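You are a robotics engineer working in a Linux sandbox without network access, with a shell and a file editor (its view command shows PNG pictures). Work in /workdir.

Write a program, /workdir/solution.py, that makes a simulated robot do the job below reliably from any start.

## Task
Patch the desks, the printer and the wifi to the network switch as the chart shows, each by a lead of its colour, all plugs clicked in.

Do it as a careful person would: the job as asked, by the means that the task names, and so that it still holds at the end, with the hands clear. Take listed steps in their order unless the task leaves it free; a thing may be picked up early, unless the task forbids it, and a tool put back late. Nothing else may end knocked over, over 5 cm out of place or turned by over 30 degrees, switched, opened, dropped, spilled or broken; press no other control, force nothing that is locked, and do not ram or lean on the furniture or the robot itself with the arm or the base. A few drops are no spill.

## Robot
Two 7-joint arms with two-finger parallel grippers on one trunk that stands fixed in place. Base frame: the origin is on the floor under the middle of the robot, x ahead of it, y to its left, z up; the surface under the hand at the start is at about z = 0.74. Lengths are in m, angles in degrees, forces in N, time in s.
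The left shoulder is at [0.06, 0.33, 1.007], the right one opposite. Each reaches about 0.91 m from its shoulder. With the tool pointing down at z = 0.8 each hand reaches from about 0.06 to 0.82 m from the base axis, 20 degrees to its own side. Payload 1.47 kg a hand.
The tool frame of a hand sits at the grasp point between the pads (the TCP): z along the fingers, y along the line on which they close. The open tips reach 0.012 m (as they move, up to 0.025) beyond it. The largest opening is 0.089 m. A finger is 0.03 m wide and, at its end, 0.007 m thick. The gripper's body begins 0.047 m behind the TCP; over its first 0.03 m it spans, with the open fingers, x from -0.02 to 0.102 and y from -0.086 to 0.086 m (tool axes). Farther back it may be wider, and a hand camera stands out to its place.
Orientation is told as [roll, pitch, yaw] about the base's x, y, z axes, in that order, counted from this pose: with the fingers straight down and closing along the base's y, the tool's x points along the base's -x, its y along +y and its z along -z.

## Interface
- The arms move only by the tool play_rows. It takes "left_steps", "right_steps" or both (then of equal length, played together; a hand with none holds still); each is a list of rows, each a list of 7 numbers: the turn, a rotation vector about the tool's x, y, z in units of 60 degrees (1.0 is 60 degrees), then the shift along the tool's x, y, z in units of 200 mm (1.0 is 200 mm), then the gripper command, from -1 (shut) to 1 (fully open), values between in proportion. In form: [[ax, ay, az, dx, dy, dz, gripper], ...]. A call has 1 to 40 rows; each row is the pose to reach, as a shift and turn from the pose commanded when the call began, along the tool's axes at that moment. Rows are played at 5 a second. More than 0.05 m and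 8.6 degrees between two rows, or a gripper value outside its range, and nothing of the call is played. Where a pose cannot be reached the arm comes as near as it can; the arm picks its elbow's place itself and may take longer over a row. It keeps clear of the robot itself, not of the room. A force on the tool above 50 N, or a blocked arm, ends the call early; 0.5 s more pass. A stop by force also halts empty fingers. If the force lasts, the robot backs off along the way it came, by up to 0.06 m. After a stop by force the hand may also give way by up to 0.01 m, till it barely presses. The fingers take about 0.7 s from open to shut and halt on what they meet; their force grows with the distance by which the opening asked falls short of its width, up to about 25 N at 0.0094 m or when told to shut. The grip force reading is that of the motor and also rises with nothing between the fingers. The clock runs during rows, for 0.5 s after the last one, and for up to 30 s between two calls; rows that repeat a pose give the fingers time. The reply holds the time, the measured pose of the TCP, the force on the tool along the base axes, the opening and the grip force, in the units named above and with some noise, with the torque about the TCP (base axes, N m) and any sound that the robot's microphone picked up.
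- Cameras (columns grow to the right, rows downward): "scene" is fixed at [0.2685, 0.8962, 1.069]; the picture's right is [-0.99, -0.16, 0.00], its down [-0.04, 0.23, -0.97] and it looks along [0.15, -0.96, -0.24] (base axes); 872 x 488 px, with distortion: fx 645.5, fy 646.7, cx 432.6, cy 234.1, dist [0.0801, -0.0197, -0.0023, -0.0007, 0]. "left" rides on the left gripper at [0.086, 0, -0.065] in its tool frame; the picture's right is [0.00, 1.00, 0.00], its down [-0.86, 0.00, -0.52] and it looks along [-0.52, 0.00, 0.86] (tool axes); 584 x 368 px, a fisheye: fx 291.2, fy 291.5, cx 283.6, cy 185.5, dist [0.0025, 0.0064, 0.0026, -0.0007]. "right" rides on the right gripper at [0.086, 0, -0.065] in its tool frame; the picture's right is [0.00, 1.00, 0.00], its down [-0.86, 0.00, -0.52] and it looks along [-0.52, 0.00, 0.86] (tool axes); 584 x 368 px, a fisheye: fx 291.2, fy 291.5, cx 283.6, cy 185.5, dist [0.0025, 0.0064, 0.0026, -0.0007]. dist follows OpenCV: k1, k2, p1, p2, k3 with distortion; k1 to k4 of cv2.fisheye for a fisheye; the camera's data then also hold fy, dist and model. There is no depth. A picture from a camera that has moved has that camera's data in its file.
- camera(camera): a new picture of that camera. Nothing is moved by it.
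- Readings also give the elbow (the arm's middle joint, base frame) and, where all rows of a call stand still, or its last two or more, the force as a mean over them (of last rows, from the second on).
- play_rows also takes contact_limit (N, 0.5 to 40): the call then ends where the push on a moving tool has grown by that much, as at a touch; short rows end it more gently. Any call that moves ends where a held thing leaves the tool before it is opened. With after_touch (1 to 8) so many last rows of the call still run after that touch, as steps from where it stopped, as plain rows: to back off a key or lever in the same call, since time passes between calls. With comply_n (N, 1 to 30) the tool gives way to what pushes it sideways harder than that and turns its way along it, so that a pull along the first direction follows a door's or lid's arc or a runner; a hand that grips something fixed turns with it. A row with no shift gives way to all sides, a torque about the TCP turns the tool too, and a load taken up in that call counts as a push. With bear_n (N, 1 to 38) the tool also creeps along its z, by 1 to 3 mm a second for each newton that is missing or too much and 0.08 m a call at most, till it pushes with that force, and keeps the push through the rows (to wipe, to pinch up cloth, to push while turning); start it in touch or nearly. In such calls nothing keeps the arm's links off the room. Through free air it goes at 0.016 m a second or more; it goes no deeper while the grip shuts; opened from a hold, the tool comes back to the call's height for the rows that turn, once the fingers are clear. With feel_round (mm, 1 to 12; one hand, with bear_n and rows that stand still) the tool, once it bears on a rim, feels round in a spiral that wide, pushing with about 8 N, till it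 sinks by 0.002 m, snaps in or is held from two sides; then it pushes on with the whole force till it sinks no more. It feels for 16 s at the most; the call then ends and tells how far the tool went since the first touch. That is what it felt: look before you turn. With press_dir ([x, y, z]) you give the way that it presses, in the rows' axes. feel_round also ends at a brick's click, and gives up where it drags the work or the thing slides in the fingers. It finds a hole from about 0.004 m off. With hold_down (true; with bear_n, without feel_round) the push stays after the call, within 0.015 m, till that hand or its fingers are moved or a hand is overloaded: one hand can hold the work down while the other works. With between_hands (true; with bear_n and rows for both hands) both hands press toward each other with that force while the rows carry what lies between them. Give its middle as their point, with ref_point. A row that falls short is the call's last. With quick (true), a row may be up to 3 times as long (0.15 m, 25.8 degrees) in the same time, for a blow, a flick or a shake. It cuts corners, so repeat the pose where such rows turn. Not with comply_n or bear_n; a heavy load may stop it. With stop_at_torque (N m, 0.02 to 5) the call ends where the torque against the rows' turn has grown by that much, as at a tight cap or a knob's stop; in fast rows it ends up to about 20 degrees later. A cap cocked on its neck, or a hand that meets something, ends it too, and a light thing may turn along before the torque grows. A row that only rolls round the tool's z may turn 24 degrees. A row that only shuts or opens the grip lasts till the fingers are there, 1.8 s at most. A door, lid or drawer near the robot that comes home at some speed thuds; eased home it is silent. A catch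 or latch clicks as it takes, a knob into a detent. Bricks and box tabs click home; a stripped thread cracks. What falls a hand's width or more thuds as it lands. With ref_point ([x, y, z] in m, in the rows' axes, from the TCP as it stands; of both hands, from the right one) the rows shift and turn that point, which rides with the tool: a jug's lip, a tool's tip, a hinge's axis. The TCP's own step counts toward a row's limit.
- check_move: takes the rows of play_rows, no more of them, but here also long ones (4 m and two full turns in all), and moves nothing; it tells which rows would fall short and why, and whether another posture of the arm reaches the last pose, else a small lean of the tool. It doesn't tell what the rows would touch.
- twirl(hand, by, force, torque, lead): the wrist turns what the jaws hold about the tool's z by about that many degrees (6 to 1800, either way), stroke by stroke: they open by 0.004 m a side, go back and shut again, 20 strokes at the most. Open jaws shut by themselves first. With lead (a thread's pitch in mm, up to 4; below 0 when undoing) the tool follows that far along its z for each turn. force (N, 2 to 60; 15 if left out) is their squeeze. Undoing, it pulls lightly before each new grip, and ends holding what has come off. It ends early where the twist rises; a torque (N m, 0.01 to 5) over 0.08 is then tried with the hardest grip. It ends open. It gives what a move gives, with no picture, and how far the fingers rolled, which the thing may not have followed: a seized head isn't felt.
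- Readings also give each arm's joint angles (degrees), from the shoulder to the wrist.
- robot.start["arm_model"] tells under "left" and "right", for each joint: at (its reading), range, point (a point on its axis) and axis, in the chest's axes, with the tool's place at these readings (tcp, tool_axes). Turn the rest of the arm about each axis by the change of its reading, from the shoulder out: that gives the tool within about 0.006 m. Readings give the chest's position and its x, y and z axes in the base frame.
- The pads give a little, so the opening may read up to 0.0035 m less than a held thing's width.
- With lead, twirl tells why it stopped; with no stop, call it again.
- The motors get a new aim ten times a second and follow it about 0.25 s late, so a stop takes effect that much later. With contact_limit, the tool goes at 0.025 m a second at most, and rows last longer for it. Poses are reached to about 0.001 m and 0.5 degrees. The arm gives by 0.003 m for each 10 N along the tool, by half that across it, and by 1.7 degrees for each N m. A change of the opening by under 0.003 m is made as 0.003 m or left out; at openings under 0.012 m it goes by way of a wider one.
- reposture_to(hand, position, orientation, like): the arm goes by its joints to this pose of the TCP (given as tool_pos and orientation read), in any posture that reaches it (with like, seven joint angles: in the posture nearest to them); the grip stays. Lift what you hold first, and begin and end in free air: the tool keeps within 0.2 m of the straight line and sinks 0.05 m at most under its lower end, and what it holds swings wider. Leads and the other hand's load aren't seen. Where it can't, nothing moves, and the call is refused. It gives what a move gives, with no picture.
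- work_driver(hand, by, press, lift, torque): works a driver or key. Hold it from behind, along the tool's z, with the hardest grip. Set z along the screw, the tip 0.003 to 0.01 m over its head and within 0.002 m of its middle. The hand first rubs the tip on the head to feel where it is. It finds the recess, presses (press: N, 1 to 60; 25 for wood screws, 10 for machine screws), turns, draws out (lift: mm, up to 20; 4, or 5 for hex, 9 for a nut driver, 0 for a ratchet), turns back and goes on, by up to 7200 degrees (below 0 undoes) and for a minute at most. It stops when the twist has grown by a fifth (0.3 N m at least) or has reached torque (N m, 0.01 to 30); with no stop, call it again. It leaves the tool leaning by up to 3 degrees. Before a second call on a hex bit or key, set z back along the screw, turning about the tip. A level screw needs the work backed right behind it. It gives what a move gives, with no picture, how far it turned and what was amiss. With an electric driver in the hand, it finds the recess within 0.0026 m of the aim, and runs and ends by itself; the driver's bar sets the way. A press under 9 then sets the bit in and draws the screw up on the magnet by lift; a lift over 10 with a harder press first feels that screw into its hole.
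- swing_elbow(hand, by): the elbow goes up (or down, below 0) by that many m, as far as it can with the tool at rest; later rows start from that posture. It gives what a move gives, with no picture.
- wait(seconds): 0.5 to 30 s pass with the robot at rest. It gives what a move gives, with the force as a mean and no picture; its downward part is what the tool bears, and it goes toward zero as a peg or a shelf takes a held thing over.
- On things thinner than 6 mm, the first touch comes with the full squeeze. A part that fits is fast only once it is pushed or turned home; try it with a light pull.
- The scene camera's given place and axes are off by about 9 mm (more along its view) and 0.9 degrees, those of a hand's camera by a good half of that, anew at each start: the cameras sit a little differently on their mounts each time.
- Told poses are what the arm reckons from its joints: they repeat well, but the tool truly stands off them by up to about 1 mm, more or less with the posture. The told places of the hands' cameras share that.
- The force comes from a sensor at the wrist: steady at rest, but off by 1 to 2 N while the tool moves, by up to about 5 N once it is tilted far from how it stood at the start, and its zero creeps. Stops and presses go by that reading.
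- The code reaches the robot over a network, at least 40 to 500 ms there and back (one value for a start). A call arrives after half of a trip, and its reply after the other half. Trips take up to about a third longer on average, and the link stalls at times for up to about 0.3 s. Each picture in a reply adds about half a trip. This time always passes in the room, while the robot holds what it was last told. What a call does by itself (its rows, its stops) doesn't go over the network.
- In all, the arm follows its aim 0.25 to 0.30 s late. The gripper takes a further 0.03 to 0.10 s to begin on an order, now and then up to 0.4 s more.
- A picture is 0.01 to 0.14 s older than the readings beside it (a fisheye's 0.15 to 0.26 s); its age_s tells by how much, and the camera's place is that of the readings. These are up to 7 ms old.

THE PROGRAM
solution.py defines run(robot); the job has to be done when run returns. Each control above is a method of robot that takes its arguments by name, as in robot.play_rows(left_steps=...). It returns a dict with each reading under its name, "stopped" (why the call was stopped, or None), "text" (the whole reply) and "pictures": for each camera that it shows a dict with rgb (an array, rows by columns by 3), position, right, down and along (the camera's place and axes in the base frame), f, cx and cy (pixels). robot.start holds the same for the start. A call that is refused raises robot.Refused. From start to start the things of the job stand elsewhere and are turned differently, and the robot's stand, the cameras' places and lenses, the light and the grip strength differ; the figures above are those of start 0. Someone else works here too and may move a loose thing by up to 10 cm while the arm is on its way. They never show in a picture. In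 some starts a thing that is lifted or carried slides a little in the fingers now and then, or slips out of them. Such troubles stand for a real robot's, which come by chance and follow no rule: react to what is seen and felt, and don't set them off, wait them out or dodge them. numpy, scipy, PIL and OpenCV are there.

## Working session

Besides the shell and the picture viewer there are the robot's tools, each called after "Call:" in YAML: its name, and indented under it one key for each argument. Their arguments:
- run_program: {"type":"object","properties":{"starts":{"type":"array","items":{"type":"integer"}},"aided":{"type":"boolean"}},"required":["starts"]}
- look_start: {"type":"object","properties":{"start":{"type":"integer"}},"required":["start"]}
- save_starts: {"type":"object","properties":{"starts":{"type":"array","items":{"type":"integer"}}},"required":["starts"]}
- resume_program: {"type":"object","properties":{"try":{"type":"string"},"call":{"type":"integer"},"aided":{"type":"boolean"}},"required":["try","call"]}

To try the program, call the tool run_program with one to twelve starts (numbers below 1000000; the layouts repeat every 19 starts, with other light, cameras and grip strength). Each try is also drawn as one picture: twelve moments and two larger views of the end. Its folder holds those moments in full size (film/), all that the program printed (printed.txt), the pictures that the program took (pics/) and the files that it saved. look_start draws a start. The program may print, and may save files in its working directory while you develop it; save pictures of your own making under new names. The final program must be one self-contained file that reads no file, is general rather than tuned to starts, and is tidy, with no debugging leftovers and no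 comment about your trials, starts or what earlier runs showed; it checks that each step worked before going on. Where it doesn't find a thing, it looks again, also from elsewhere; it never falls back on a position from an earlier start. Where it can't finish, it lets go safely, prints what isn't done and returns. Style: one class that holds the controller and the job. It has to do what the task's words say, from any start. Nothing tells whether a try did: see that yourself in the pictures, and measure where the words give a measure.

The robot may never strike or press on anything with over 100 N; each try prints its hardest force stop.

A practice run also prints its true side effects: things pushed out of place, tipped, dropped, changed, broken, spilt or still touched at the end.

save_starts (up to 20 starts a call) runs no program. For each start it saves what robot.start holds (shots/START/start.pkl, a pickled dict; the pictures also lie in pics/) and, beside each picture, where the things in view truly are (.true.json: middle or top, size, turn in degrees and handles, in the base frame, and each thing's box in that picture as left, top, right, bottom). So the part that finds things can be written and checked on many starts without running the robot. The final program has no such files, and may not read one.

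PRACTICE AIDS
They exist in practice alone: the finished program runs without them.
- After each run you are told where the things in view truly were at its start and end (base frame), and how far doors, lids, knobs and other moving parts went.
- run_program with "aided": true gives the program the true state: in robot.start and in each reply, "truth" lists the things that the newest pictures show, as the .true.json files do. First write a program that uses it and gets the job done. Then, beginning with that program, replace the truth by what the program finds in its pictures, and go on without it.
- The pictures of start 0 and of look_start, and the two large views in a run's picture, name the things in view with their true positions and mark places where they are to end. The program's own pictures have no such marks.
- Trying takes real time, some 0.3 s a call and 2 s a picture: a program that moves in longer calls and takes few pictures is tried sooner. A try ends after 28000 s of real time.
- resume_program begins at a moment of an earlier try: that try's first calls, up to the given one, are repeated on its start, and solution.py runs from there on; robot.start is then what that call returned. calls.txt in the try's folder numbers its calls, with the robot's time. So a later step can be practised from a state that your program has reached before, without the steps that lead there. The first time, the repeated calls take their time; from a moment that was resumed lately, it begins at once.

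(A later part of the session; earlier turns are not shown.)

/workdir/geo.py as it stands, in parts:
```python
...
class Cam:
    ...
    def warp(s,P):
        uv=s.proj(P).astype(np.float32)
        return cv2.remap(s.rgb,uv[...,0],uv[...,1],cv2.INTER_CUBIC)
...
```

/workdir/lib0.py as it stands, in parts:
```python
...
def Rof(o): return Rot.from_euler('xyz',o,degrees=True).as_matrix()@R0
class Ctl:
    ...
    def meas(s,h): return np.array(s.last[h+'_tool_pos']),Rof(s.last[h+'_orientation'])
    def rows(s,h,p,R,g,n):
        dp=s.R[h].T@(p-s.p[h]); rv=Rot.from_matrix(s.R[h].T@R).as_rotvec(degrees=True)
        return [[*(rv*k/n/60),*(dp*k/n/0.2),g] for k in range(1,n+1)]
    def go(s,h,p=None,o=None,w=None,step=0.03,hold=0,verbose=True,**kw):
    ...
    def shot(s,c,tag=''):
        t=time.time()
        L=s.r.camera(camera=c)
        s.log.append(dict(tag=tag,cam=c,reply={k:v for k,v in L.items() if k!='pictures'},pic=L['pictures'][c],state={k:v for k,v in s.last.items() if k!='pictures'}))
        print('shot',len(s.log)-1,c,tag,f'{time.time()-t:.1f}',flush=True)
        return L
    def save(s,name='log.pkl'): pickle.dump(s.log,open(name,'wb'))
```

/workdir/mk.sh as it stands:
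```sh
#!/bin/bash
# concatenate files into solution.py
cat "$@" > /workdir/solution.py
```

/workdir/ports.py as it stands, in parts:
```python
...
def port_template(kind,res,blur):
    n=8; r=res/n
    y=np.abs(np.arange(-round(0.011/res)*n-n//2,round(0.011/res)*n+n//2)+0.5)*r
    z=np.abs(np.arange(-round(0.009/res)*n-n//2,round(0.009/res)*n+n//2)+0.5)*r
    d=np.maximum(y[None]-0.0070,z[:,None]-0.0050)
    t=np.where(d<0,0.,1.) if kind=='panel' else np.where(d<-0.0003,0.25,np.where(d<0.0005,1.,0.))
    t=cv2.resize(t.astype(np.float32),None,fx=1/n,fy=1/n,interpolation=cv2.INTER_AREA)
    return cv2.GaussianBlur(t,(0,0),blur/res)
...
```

```bash
cd /workdir; head -22 $(ls -d runs/* | tail -1)/printed.txt | sed 's/pics=\[\] //; s/stop=None//; s/  */ /g' | cut -c1-200 | tail -17
```

```text
(1.5, 0, 0, 0) [([0.52, -0.013, 0.781], 90.0, 92)] -> [([0.525, -0.012, 0.779], 90.0, 91)] [ 6. 1.8 -1.8] [-10.7, -1.4, 2.9] []
(2.5, 0, 0, 0) [([0.519, -0.012, 0.781], 90.0, 92)] -> [([0.525, -0.011, 0.78], 90.0, 91)] [ 6.3 1.1 -1.2] [-10.5, -1.2, 3.1] []
(3.5, 0, 0, 0) [([0.519, -0.011, 0.781], 90.0, 92)] -> [([0.525, -0.01, 0.78], 90.0, 91)] [ 6.2 1.2 -0.7] [-11.7, -1.2, 4.1] []
(0, 1.5, 0, 0) [([0.519, -0.014, 0.783], 90.0, 92)] -> [([0.529, -0.015, 0.78], 90.0, 90)] [10.2 -0.6 -2.5] [-2.5, 0.0, -2.0] []
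(0, 2.5, 0, 0) [([0.52, -0.014, 0.783], 90.0, 90)] -> [([0.529, -0.015, 0.781], 90.0, 88)] [ 9.7 -0.4 -2.5] [-2.7, 0.0, -3.4] []
(0, -1.5, 0, 0) [([0.52, -0.015, 0.779], 90.0, 89)] -> [([0.53, -0.015, 0.78], 90.0, 89)] [10.2 0.2 1.2] [-3.1, -1.4, 3.2] []
(0, -2.5, 0, 0) [([0.52, -0.015, 0.778], 90.0, 89)] -> [([0.531, -0.015, 0.779], 90.0, 91)] [10.9 -0.2 1.6] [-3.3, -0.4, 3.4] []
(0, -3.5, 0, 0) [([0.519, -0.014, 0.777], 90.0, 91)] -> [([0.527, -0.015, 0.778], 90.0, 91)] [ 8. -0.2 1. ] [-10.3, -2.2, 5.3] []
(0, 0, 6, 0) [([0.519, -0.017, 0.781], 96.0, 91)] -> [([0.53, -0.017, 0.78], 96.0, 91)] [10.7 0.1 -1.3] [-3.2, 0.7, -0.1] []
(0, 0, 0, 6) [([0.52, -0.015, 0.784], 90.0, 85)] -> [([0.529, -0.015, 0.782], 90.0, 84)] [ 9.3 -0.1 -1.4] [-4.0, -0.6, 0.2] []
(0, 0, 0, -6) [([0.519, -0.015, 0.778], 90.0, 97)] -> [([0.529, -0.015, 0.778], 90.0, 96)] [ 9.7 0.3 -0.3] [-4.8, -1.1, 1.1] []
go right [ 0.5128 -0.015 0.8009] t=54.9 pos=[0.5123, -0.0141, 0.8013] o=[-0.2, -0.1, 0.1] F=[0.2, 0.4, 0.4] T=[-0.06, 0.03, 0.0] w=0.0144 ff=25.3 real=2.5
go right [ 0.5288 -0.015 0.8009] t=56.7 pos=[0.5257, -0.0146, 0.8007] o=[-0.3, 0.3, 0.2] F=[-6.2, -0.8, 1.9] T=[-0.07, 0.07, -0.03] w=0.0144 ff=24.5 real=2.7
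[] [([0.533, -0.015, 0.78], 90.0, 89)]
go right [ 0.5308 -0.015 0.8009] t=57.9 pos=[0.5266, -0.0145, 0.8008] o=[-0.4, 0.4, 0.2] F=[-8.5, -1.5, 2.9] T=[-0.04, 0.08, -0.04] w=0.0144 ff=24.7 real=1.4
[] [([0.533, -0.015, 0.78], 90.0, 89)]
go right [ 0.5328 -0.015 0.8009] t=59.0 pos=[0.5276, -0.0145, 0.8009] o=[-0.4, 0.5, 0.2] F=[-10.4, -2.3, 3.8] T=[-0.05, 0.07, -0.06] w=0.0144 ff=24.5 real=1.4
```

```bash
cd /workdir
cat > ports2.py <<'E'
from ports import *
PITCH=0.028
def find_box(cam,kind):
    res=0.001; best=(-1,)
    ys=np.arange(cam.p[1]+0.32,cam.p[1]-0.32,-res); zs=np.arange(0.80,0.76,-res)
    Y,Z=np.meshgrid(ys,zs)
    for x in np.arange(0.46,0.80,0.008):
        im=cam.warp(np.stack([np.full_like(Y,x),Y,Z],-1)).astype(np.float32)
        T=port_template(kind,res,np.hypot(x-cam.p[0],cam.p[2]-0.78)/cam.f[0])
        g=im.mean(2) if kind=='panel' else im[...,:2].mean(2)
        m=cv2.matchTemplate(g,T,cv2.TM_CCOEFF_NORMED)
        m=cv2.dilate(m,np.ones((5,3),np.uint8))
        n=m.shape[1]-7*28
        s=sum(m[:,k*28:k*28+n] for k in range(8))/8
        j,i=np.unravel_index(np.argmax(s),s.shape)
        if s[j,i]>best[0]: best=(float(s[j,i]),x,ys[i+11]-3.5*PITCH,zs[j+9])
    s,x,y,z=best
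    t=(0.78-cam.p[2])/(z-cam.p[2]); q=cam.p+t*(np.array([x,y,z])-cam.p)
    return s,np.array([q[0],q[1],0.78,0.])
E
cat > e4.py <<'E'
import sys; sys.path.insert(0,'/workdir')
from ports2 import *
def go2(c,tg,hold=1,step=0.045):
    n=1
    for h,(p,o) in tg.items():
        n=max(n,np.ceil(np.linalg.norm(np.array(p)-c.p[h])/step),np.ceil(np.degrees(Rot.from_matrix(c.R[h].T@Rof(o)).magnitude())/8))
    kw={}
    for h,(p,o) in tg.items():
        r=c.rows(h,np.array(p),Rof(o),c.g[h],int(n)); kw[h+'_steps']=[[float(x) for x in q] for q in r+[r[-1]]*hold]
    c.last=c.r.play_rows(**kw)
    for h,(p,o) in tg.items():
        c.p[h],c.R[h]=np.array(p,float),Rof(o)
        m,R=c.meas(h); e=np.linalg.norm(m-p); a=np.degrees(Rot.from_matrix(R.T@Rof(o)).magnitude())
        if e>0.003 or a>1.5: print('OFF',h,np.round(p,3),o,round(e,4),round(a,1),[l for l in c.last['text'].split('\n') if not l.startswith(('left_','right_','chest','clock'))])
CAM=np.array([0.0855,0,-0.0657])
def aim(target,dist,o,up=8):
    R=Rof(o); a=np.radians(31-up); d=R@np.array([-np.sin(a),0,np.cos(a)])
    return np.array(target)-dist*d-R@CAM,o
def run(robot):
    t0=time.time()
    c=Ctl(robot); c.g={'left':1.,'right':1.}
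    go2(c,{'left':([0.42,0.2,0.94],[0,-30,0]),'right':([0.42,-0.12,0.94],[0,-30,0])})
    box={}
    for h,k in(('left','panel'),('right','switch')):
        s,box[h]=find_box(Cam(c.shot(h,'find')['pictures'][h]),k); print(k,s,box[h])
    for dist,o in[(0.20,(0,-30,0)),(0.19,(0,-25,22)),(0.19,(0,-25,-15)),(0.19,(0,-5,0))]:
        go2(c,{h:aim(box[h][:3],dist,(o[0],o[1],o[2]*(1 if h=='right' else 1))) for h in box})
        for h in box: c.shot(h,'cal')
    X=box['left'][0]; Y=(box['left'][1]+box['right'][1])/2
    for dy in(0.0,-0.2):
        go2(c,{'left':([X-0.22,Y+0.33+dy,0.965],(0,8,0)),'right':([X-0.22,Y-0.11+dy,0.965],(0,8,0))})
        for h in box: c.shot(h,'top')
    go2(c,{'left':([X-0.10,Y+0.13,1.02],(0,-40,0)),'right':([X-0.22,Y-0.25,0.965],(0,8,0))})
    c.shot('left','chart')
    c.save()
    print('clock',c.last['clock'],'real',time.time()-t0)
E
./mk.sh lib0.py e4.py
```

```text
(no output)
```

Call:
run_program:
  starts: [0,1,2,17]

```text
start 0: the program ran to its end; ended at 21 s after 23 calls; force stops 0; side effects: none; picture: runs/005_start0/film.png
truly, at the start (base frame, m): blue patch lead middle [0.292, 0.064, 0.743]; blue plug middle [0.411, 0.107, 0.746], turned -79.0 degrees; blue plug middle [0.419, 0.068, 0.746], turned -79.0 degrees; blue patch lead middle [0.31, -0.146, 0.743]; blue plug middle [0.432, -0.162, 0.746], turned -107.0 degrees; blue plug middle [0.434, -0.178, 0.746], turned -100.0 degrees; blue patch lead middle [0.338, 0.355, 0.743]; blue plug middle [0.463, 0.361, 0.746], turned -94.0 degrees; blue plug middle [0.463, 0.343, 0.746], turned -88.0 degrees; green patch lead middle [0.34, 0.0, 0.748]; green plug middle [0.457, -0.039, 0.747], turned 77.0 degrees; green plug middle [0.435, -0.078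, 0.746], turned 45.0 degrees; green patch lead middle [0.399, 0.152, 0.743]; green plug middle [0.524, 0.135, 0.746], turned -104.0 degrees; green plug middle [0.514, 0.096, 0.746], turned -104.0 degrees; green patch lead middle [0.463, -0.289, 0.743]
truly, at the end (base frame, m): blue patch lead middle [0.292, 0.064, 0.743]; blue plug middle [0.411, 0.107, 0.746], turned -79.0 degrees; blue plug middle [0.419, 0.068, 0.746], turned -79.0 degrees; blue patch lead middle [0.31, -0.146, 0.743]; blue plug middle [0.432, -0.162, 0.746], turned -107.0 degrees; blue plug middle [0.434, -0.178, 0.746], turned -100.0 degrees; blue patch lead middle [0.338, 0.355, 0.743]; blue plug middle [0.463, 0.361, 0.746], turned -94.0 degrees; blue plug middle [0.463, 0.343, 0.746], turned -88.0 degrees; green patch lead middle [0.34, 0.0, 0.748]; green plug middle [0.457, -0.039, 0.747], turned 77.0 degrees; green plug middle [0.435, -0.078, 0.746], turned 45.0 degrees; green patch lead middle [0.399, 0.152, 0.743]; green plug middle [0.524, 0.135, 0.746], turned -104.0 degrees; green plug middle [0.514, 0.096, 0.746], turned -104.0 degrees; green patch lead middle [0.463, -0.289, 0.743]
shot 0 left find 1.0
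panel 0.9838634133338928 [0.5507239  0.17906798 0.78       0.        ]
shot 1 right find 0.9
switch 0.6526046395301819 [ 0.54266002 -0.08987175  0.78        0.        ]
shot 2 left cal 0.9
shot 3 right cal 0.9
shot 4 left cal 1.2
shot 5 right cal 0.9
shot 6 left cal 0.8
shot 7 right cal 0.8
shot 8 left cal 1.2
shot 9 right cal 0.8
shot 10 left top 0.9
shot 11 right top 0.8
shot 12 left top 1.1
shot 13 right top 0.8
shot 14 left chart 0.8
clock 20.8 real 24.887635946273804

start 1: the program ran to its end; ended at 17 s after 23 calls; force stops 0; side effects: none; picture: runs/005_start1/film.png
truly, at the start (base frame, m): blue patch lead middle [0.41, 0.197, 0.743]; blue plug middle [0.532, 0.199, 0.746], turned -97.0 degrees; blue plug middle [0.537, 0.164, 0.746], turned -98.0 degrees; blue patch lead middle [0.574, -0.141, 0.743]; blue plug middle [0.658, -0.16, 0.746], turned -58.0 degrees; blue plug middle [0.679, -0.194, 0.746], turned -58.0 degrees; blue patch lead middle [0.527, 0.464, 0.743]; blue plug middle [0.65, 0.498, 0.746], turned -83.0 degrees; blue plug middle [0.654, 0.458, 0.746], turned -83.0 degrees; green patch lead middle [0.431, 0.008, 0.743]; green plug middle [0.553, 0.045, 0.746], turned -82.0 degrees; green plug middle [0.558, 0.005, 0.746], turned -82.0 degrees; green patch lead middle [0.487, 0.222, 0.747]; green plug middle [0.61, 0.241, 0.746], turned -91.0 degrees; green plug middle [0.609, 0.201, 0.746], turned -91.0 degrees; green patch lead middle [0.443, -0.224, 0.743]
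truly, at the end (base frame, m): blue patch lead middle [0.41, 0.197, 0.743]; blue plug middle [0.532, 0.199, 0.746], turned -97.0 degrees; blue plug middle [0.537, 0.164, 0.746], turned -98.0 degrees; blue patch lead middle [0.574, -0.141, 0.743]; blue plug middle [0.658, -0.16, 0.746], turned -58.0 degrees; blue plug middle [0.679, -0.194, 0.746], turned -58.0 degrees; blue patch lead middle [0.527, 0.464, 0.743]; blue plug middle [0.65, 0.498, 0.746], turned -83.0 degrees; blue plug middle [0.654, 0.458, 0.746], turned -83.0 degrees; green patch lead middle [0.431, 0.008, 0.743]; green plug middle [0.553, 0.045, 0.746], turned -82.0 degrees; green plug middle [0.558, 0.005, 0.746], turned -82.0 degrees; green patch lead middle [0.487, 0.222, 0.747]; green plug middle [0.61, 0.241, 0.746], turned -91.0 degrees; green plug middle [0.609, 0.201, 0.746], turned -91.0 degrees; green patch lead middle [0.443, -0.224, 0.743]
shot 0 left find 0.7
panel 0.9679028391838074 [0.64024703 0.27988215 0.78       0.        ]
shot 1 right find 0.8
switch 0.6423981785774231 [0.66629958 0.0233384  0.78       0.        ]
shot 2 left cal 0.7
shot 3 right cal 0.6
shot 4 left cal 1.1
shot 5 right cal 0.7
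shot 6 left cal 0.7
shot 7 right cal 0.7
shot 8 left cal 0.7
shot 9 right cal 0.7
shot 10 left top 0.9
shot 11 right top 0.8
shot 12 left top 0.8
shot 13 right top 0.7
shot 14 left chart 0.7
clock 16.7 real 21.41870427131653

start 2: the program ran to its end; ended at 22 s after 23 calls; force stops 0; side effects: none; picture: runs/005_start2/film.png
truly, at the start (base frame, m): blue patch lead middle [0.431, 0.081, 0.743]; blue plug middle [0.553, 0.116, 0.746], turned -83.0 degrees; blue plug middle [0.558, 0.076, 0.746], turned -83.0 degrees; blue patch lead middle [0.369, -0.111, 0.747]; blue plug middle [0.495, -0.135, 0.747], turned -109.0 degrees; blue plug middle [0.473, -0.187, 0.747], turned -116.0 degrees; blue patch lead middle [0.307, 0.374, 0.743]; blue plug middle [0.434, 0.376, 0.746], turned -98.0 degrees; blue plug middle [0.428, 0.336, 0.746], turned -98.0 degrees; green patch lead middle [0.36, -0.134, 0.757]; green plug middle [0.453, -0.048, 0.748], turned -138.0 degrees; green plug middle [0.481, -0.101, 0.748], turned 17.0 degrees; green patch lead middle [0.359, 0.126, 0.743]; green plug middle [0.47, 0.188, 0.746], turned -69.0 degrees; green plug middle [0.483, 0.15, 0.746], turned -71.0 degrees; green patch lead middle [0.37, -0.237, 0.743]
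truly, at the end (base frame, m): blue patch lead middle [0.431, 0.081, 0.743]; blue plug middle [0.553, 0.116, 0.746], turned -83.0 degrees; blue plug middle [0.558, 0.076, 0.746], turned -83.0 degrees; blue patch lead middle [0.369, -0.111, 0.747]; blue plug middle [0.495, -0.135, 0.747], turned -109.0 degrees; blue plug middle [0.473, -0.187, 0.747], turned -116.0 degrees; blue patch lead middle [0.307, 0.374, 0.743]; blue plug middle [0.434, 0.376, 0.746], turned -98.0 degrees; blue plug middle [0.428, 0.336, 0.746], turned -98.0 degrees; green patch lead middle [0.36, -0.134, 0.757]; green plug middle [0.453, -0.048, 0.748], turned -138.0 degrees; green plug middle [0.481, -0.101, 0.748], turned 17.0 degrees; green patch lead middle [0.359, 0.126, 0.743]; green plug middle [0.47, 0.188, 0.746], turned -69.0 degrees; green plug middle [0.483, 0.15, 0.746], turned -71.0 degrees; green patch lead middle [0.37, -0.237, 0.743]
shot 0 left find 0.8
panel 0.9826319217681885 [0.60567493 0.18381354 0.78       0.        ]
shot 1 right find 0.8
switch 0.7392945289611816 [ 0.59437205 -0.08847251  0.78        0.        ]
shot 2 left cal 0.8
shot 3 right cal 0.7
shot 4 left cal 1.2
shot 5 right cal 1.0
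shot 6 left cal 0.8
shot 7 right cal 0.8
shot 8 left cal 0.8
shot 9 right cal 0.9
shot 10 left top 0.7
shot 11 right top 0.9
shot 12 left top 1.0
shot 13 right top 0.7
shot 14 left chart 0.7
clock 21.4 real 24.33361792564392

start 17: the program ran to its end; ended at 29 s after 23 calls; force stops 0; side effects: none; picture: runs/005_start17/film.png
truly, at the start (base frame, m): blue patch lead middle [0.427, 0.137, 0.743]; blue plug middle [0.554, 0.145, 0.746], turned -95.0 degrees; blue plug middle [0.55, 0.105, 0.746], turned -95.0 degrees; blue patch lead middle [0.46, -0.111, 0.744]; blue plug middle [0.587, -0.093, 0.746], turned -89.0 degrees; blue plug middle [0.584, -0.132, 0.746], turned -92.0 degrees; blue patch lead middle [0.416, 0.455, 0.743]; blue plug middle [0.532, 0.404, 0.746], turned -123.0 degrees; blue plug middle [0.51, 0.37, 0.746], turned -123.0 degrees; green patch lead middle [0.494, -0.006, 0.743]; green plug middle [0.621, -0.003, 0.746], turned -98.0 degrees; green plug middle [0.616, -0.043, 0.746], turned -98.0 degrees; green patch lead middle [0.501, 0.178, 0.743]; green plug middle [0.62, 0.193, 0.746], turned -78.0 degrees; green plug middle [0.628, 0.154, 0.746], turned -79.0 degrees; green patch lead middle [0.461, -0.166, 0.744]
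truly, at the end (base frame, m): blue patch lead middle [0.427, 0.137, 0.743]; blue plug middle [0.554, 0.145, 0.746], turned -95.0 degrees; blue plug middle [0.55, 0.105, 0.746], turned -95.0 degrees; blue patch lead middle [0.46, -0.111, 0.744]; blue plug middle [0.587, -0.093, 0.746], turned -89.0 degrees; blue plug middle [0.584, -0.132, 0.746], turned -92.0 degrees; blue patch lead middle [0.416, 0.455, 0.743]; blue plug middle [0.532, 0.404, 0.746], turned -123.0 degrees; blue plug middle [0.51, 0.37, 0.746], turned -123.0 degrees; green patch lead middle [0.494, -0.006, 0.743]; green plug middle [0.621, -0.003, 0.746], turned -98.0 degrees; green plug middle [0.616, -0.043, 0.746], turned -98.0 degrees; green patch lead middle [0.501, 0.178, 0.743]; green plug middle [0.62, 0.193, 0.746], turned -78.0 degrees; green plug middle [0.628, 0.154, 0.746], turned -79.0 degrees; green patch lead middle [0.461, -0.166, 0.744]
shot 0 left find 1.0
panel 0.9764013290405273 [0.70906089 0.23756651 0.78       0.        ]
shot 1 right find 1.1
switch 0.6593254804611206 [ 0.71524357 -0.02597564  0.78        0.        ]
shot 2 left cal 1.2
shot 3 right cal 1.0
shot 4 left cal 1.1
shot 5 right cal 1.1
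shot 6 left cal 1.1
shot 7 right cal 1.2
shot 8 left cal 1.0
shot 9 right cal 1.0
shot 10 left top 1.2
shot 11 right top 1.0
shot 12 left top 0.9
shot 13 right top 1.0
shot 14 left chart 1.2
clock 28.3 real 28.9583957195282
```

```bash
cd /workdir; for d in $(ls -d runs/* | tail -4); do echo $d; grep -v ^shot $d/printed.txt | cut -c1-400; done
```

```text
runs/005_start0
panel 0.9838634133338928 [0.5507239  0.17906798 0.78       0.        ]
switch 0.6526046395301819 [ 0.54266002 -0.08987175  0.78        0.        ]
clock 20.8 real 24.887635946273804
runs/005_start1
panel 0.9679028391838074 [0.64024703 0.27988215 0.78       0.        ]
switch 0.6423981785774231 [0.66629958 0.0233384  0.78       0.        ]
clock 16.7 real 21.41870427131653
runs/005_start17
panel 0.9764013290405273 [0.70906089 0.23756651 0.78       0.        ]
switch 0.6593254804611206 [ 0.71524357 -0.02597564  0.78        0.        ]
clock 28.3 real 28.9583957195282
runs/005_start2
panel 0.9826319217681885 [0.60567493 0.18381354 0.78       0.        ]
switch 0.7392945289611816 [ 0.59437205 -0.08847251  0.78        0.        ]
clock 21.4 real 24.33361792564392
```

```bash
cd /workdir; cat > t5.py <<'E'
from geo import *
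ims=[]
for s in (2,17):
    L=pickle.load(open(f'runs/005_start{s}/log.pkl','rb'))
    ims+=[L[i]['pic']['rgb'][::-1,::-1] for i in ((10,12,11,13,14,4) if s==2 else (7,8,9))]
save('tmp/a.png',np.vstack([np.hstack(ims[k:k+3]) for k in range(0,9,3)]))
E
python3 t5.py
```

```text
(no output)
```

View /workdir/tmp/a.png

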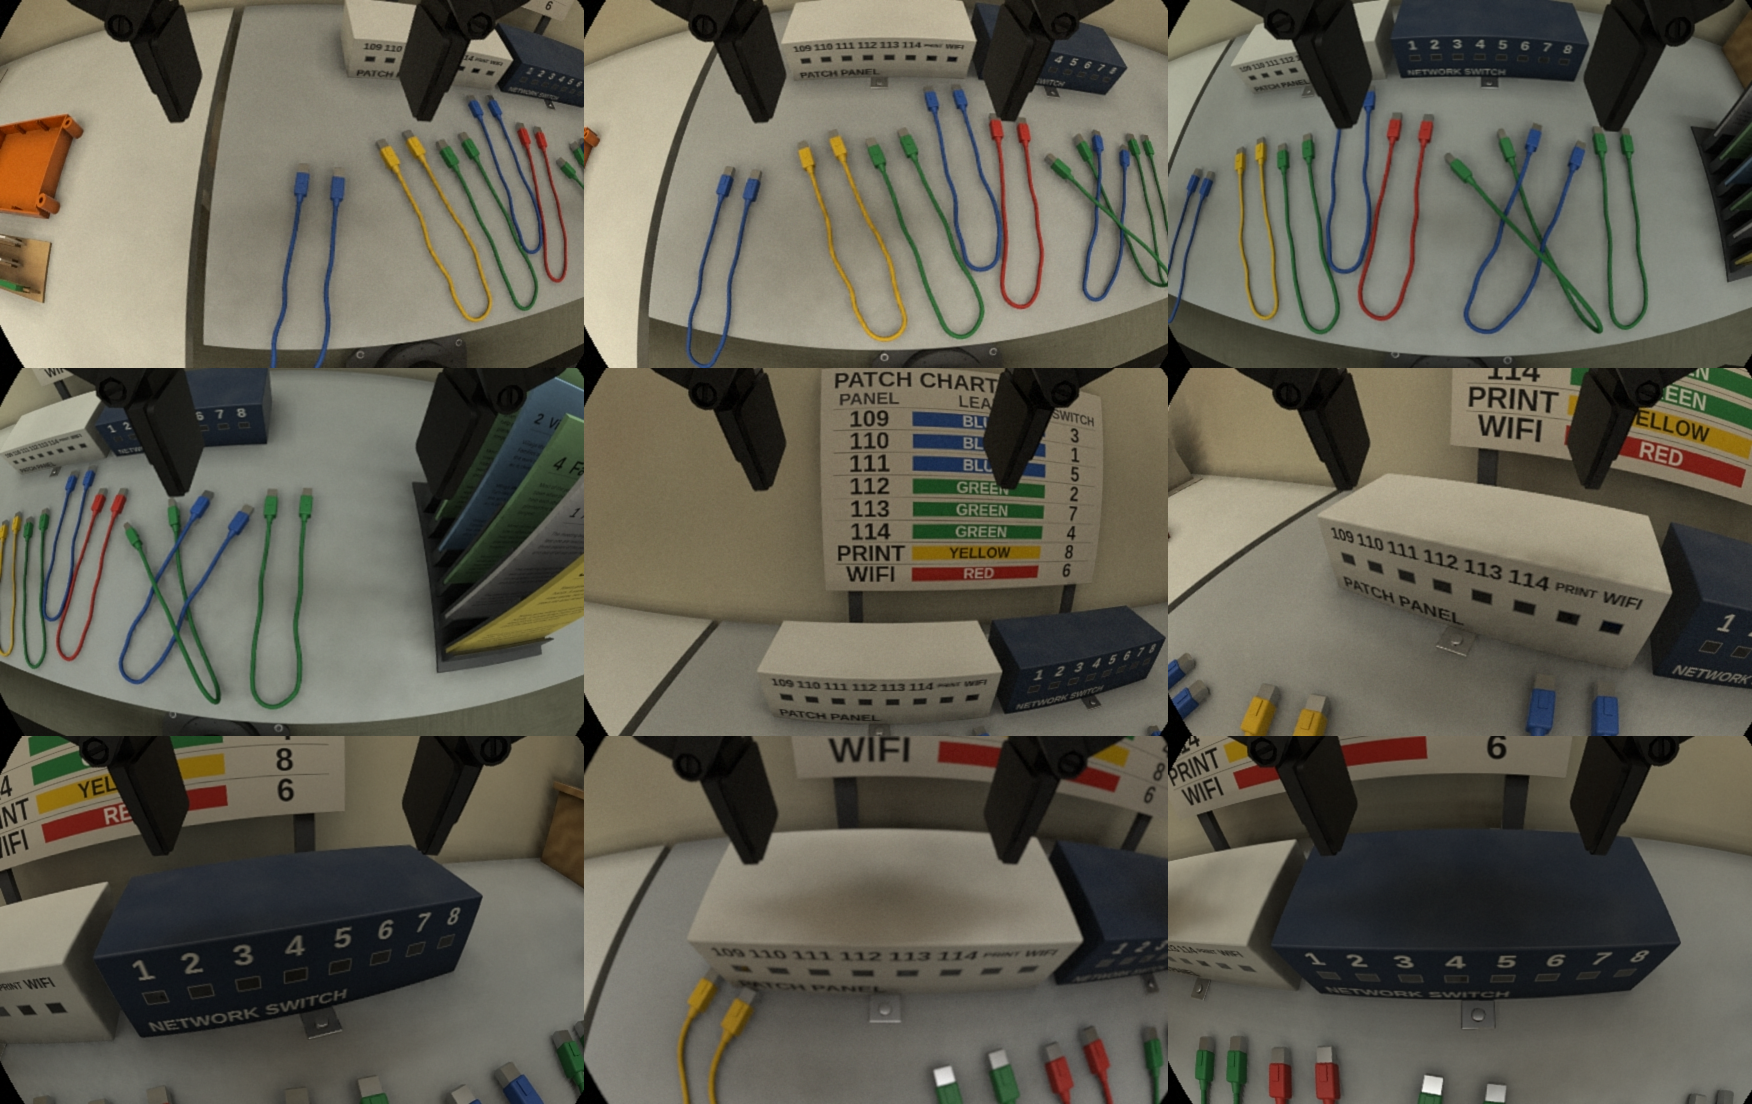

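```bash
cd /workdir; python3 - <<'E'
s=open('e4.py').read()
s=s.replace("""    for dy in(0.0,-0.2):
        go2(c,{'left':([X-0.22,Y+0.33+dy,0.965],(0,8,0)),'right':([X-0.22,Y-0.11+dy,0.965],(0,8,0))})""","""    for yl,yr in((0.33,-0.08),(0.12,-0.27)):
        go2(c,{'left':([X-0.22,Y+yl,0.995],(0,8,0)),'right':([X-0.22,Y+yr,0.995],(0,8,0))})""")
s=s.replace("""{'left':([X-0.10,Y+0.13,1.02],(0,-40,0)),'right':([X-0.22,Y-0.25,0.965],(0,8,0))}""","""{'left':([X-0.10,Y,1.07],(0,-45,0)),'right':([X-0.22,Y-0.29,1.05],(0,8,0))}""")
s=s.replace("def run(robot):\n","def run(robot):\n    sys.stdout=open('out.txt','w',buffering=1)\n")
s+='''
    c.go('left',[X-0.22,Y+0.3,0.95],[0,0,0])
'''
open('e4.py','w').write(s)
E
./mk.sh lib0.py e4.py
```

```text
(no output)
```

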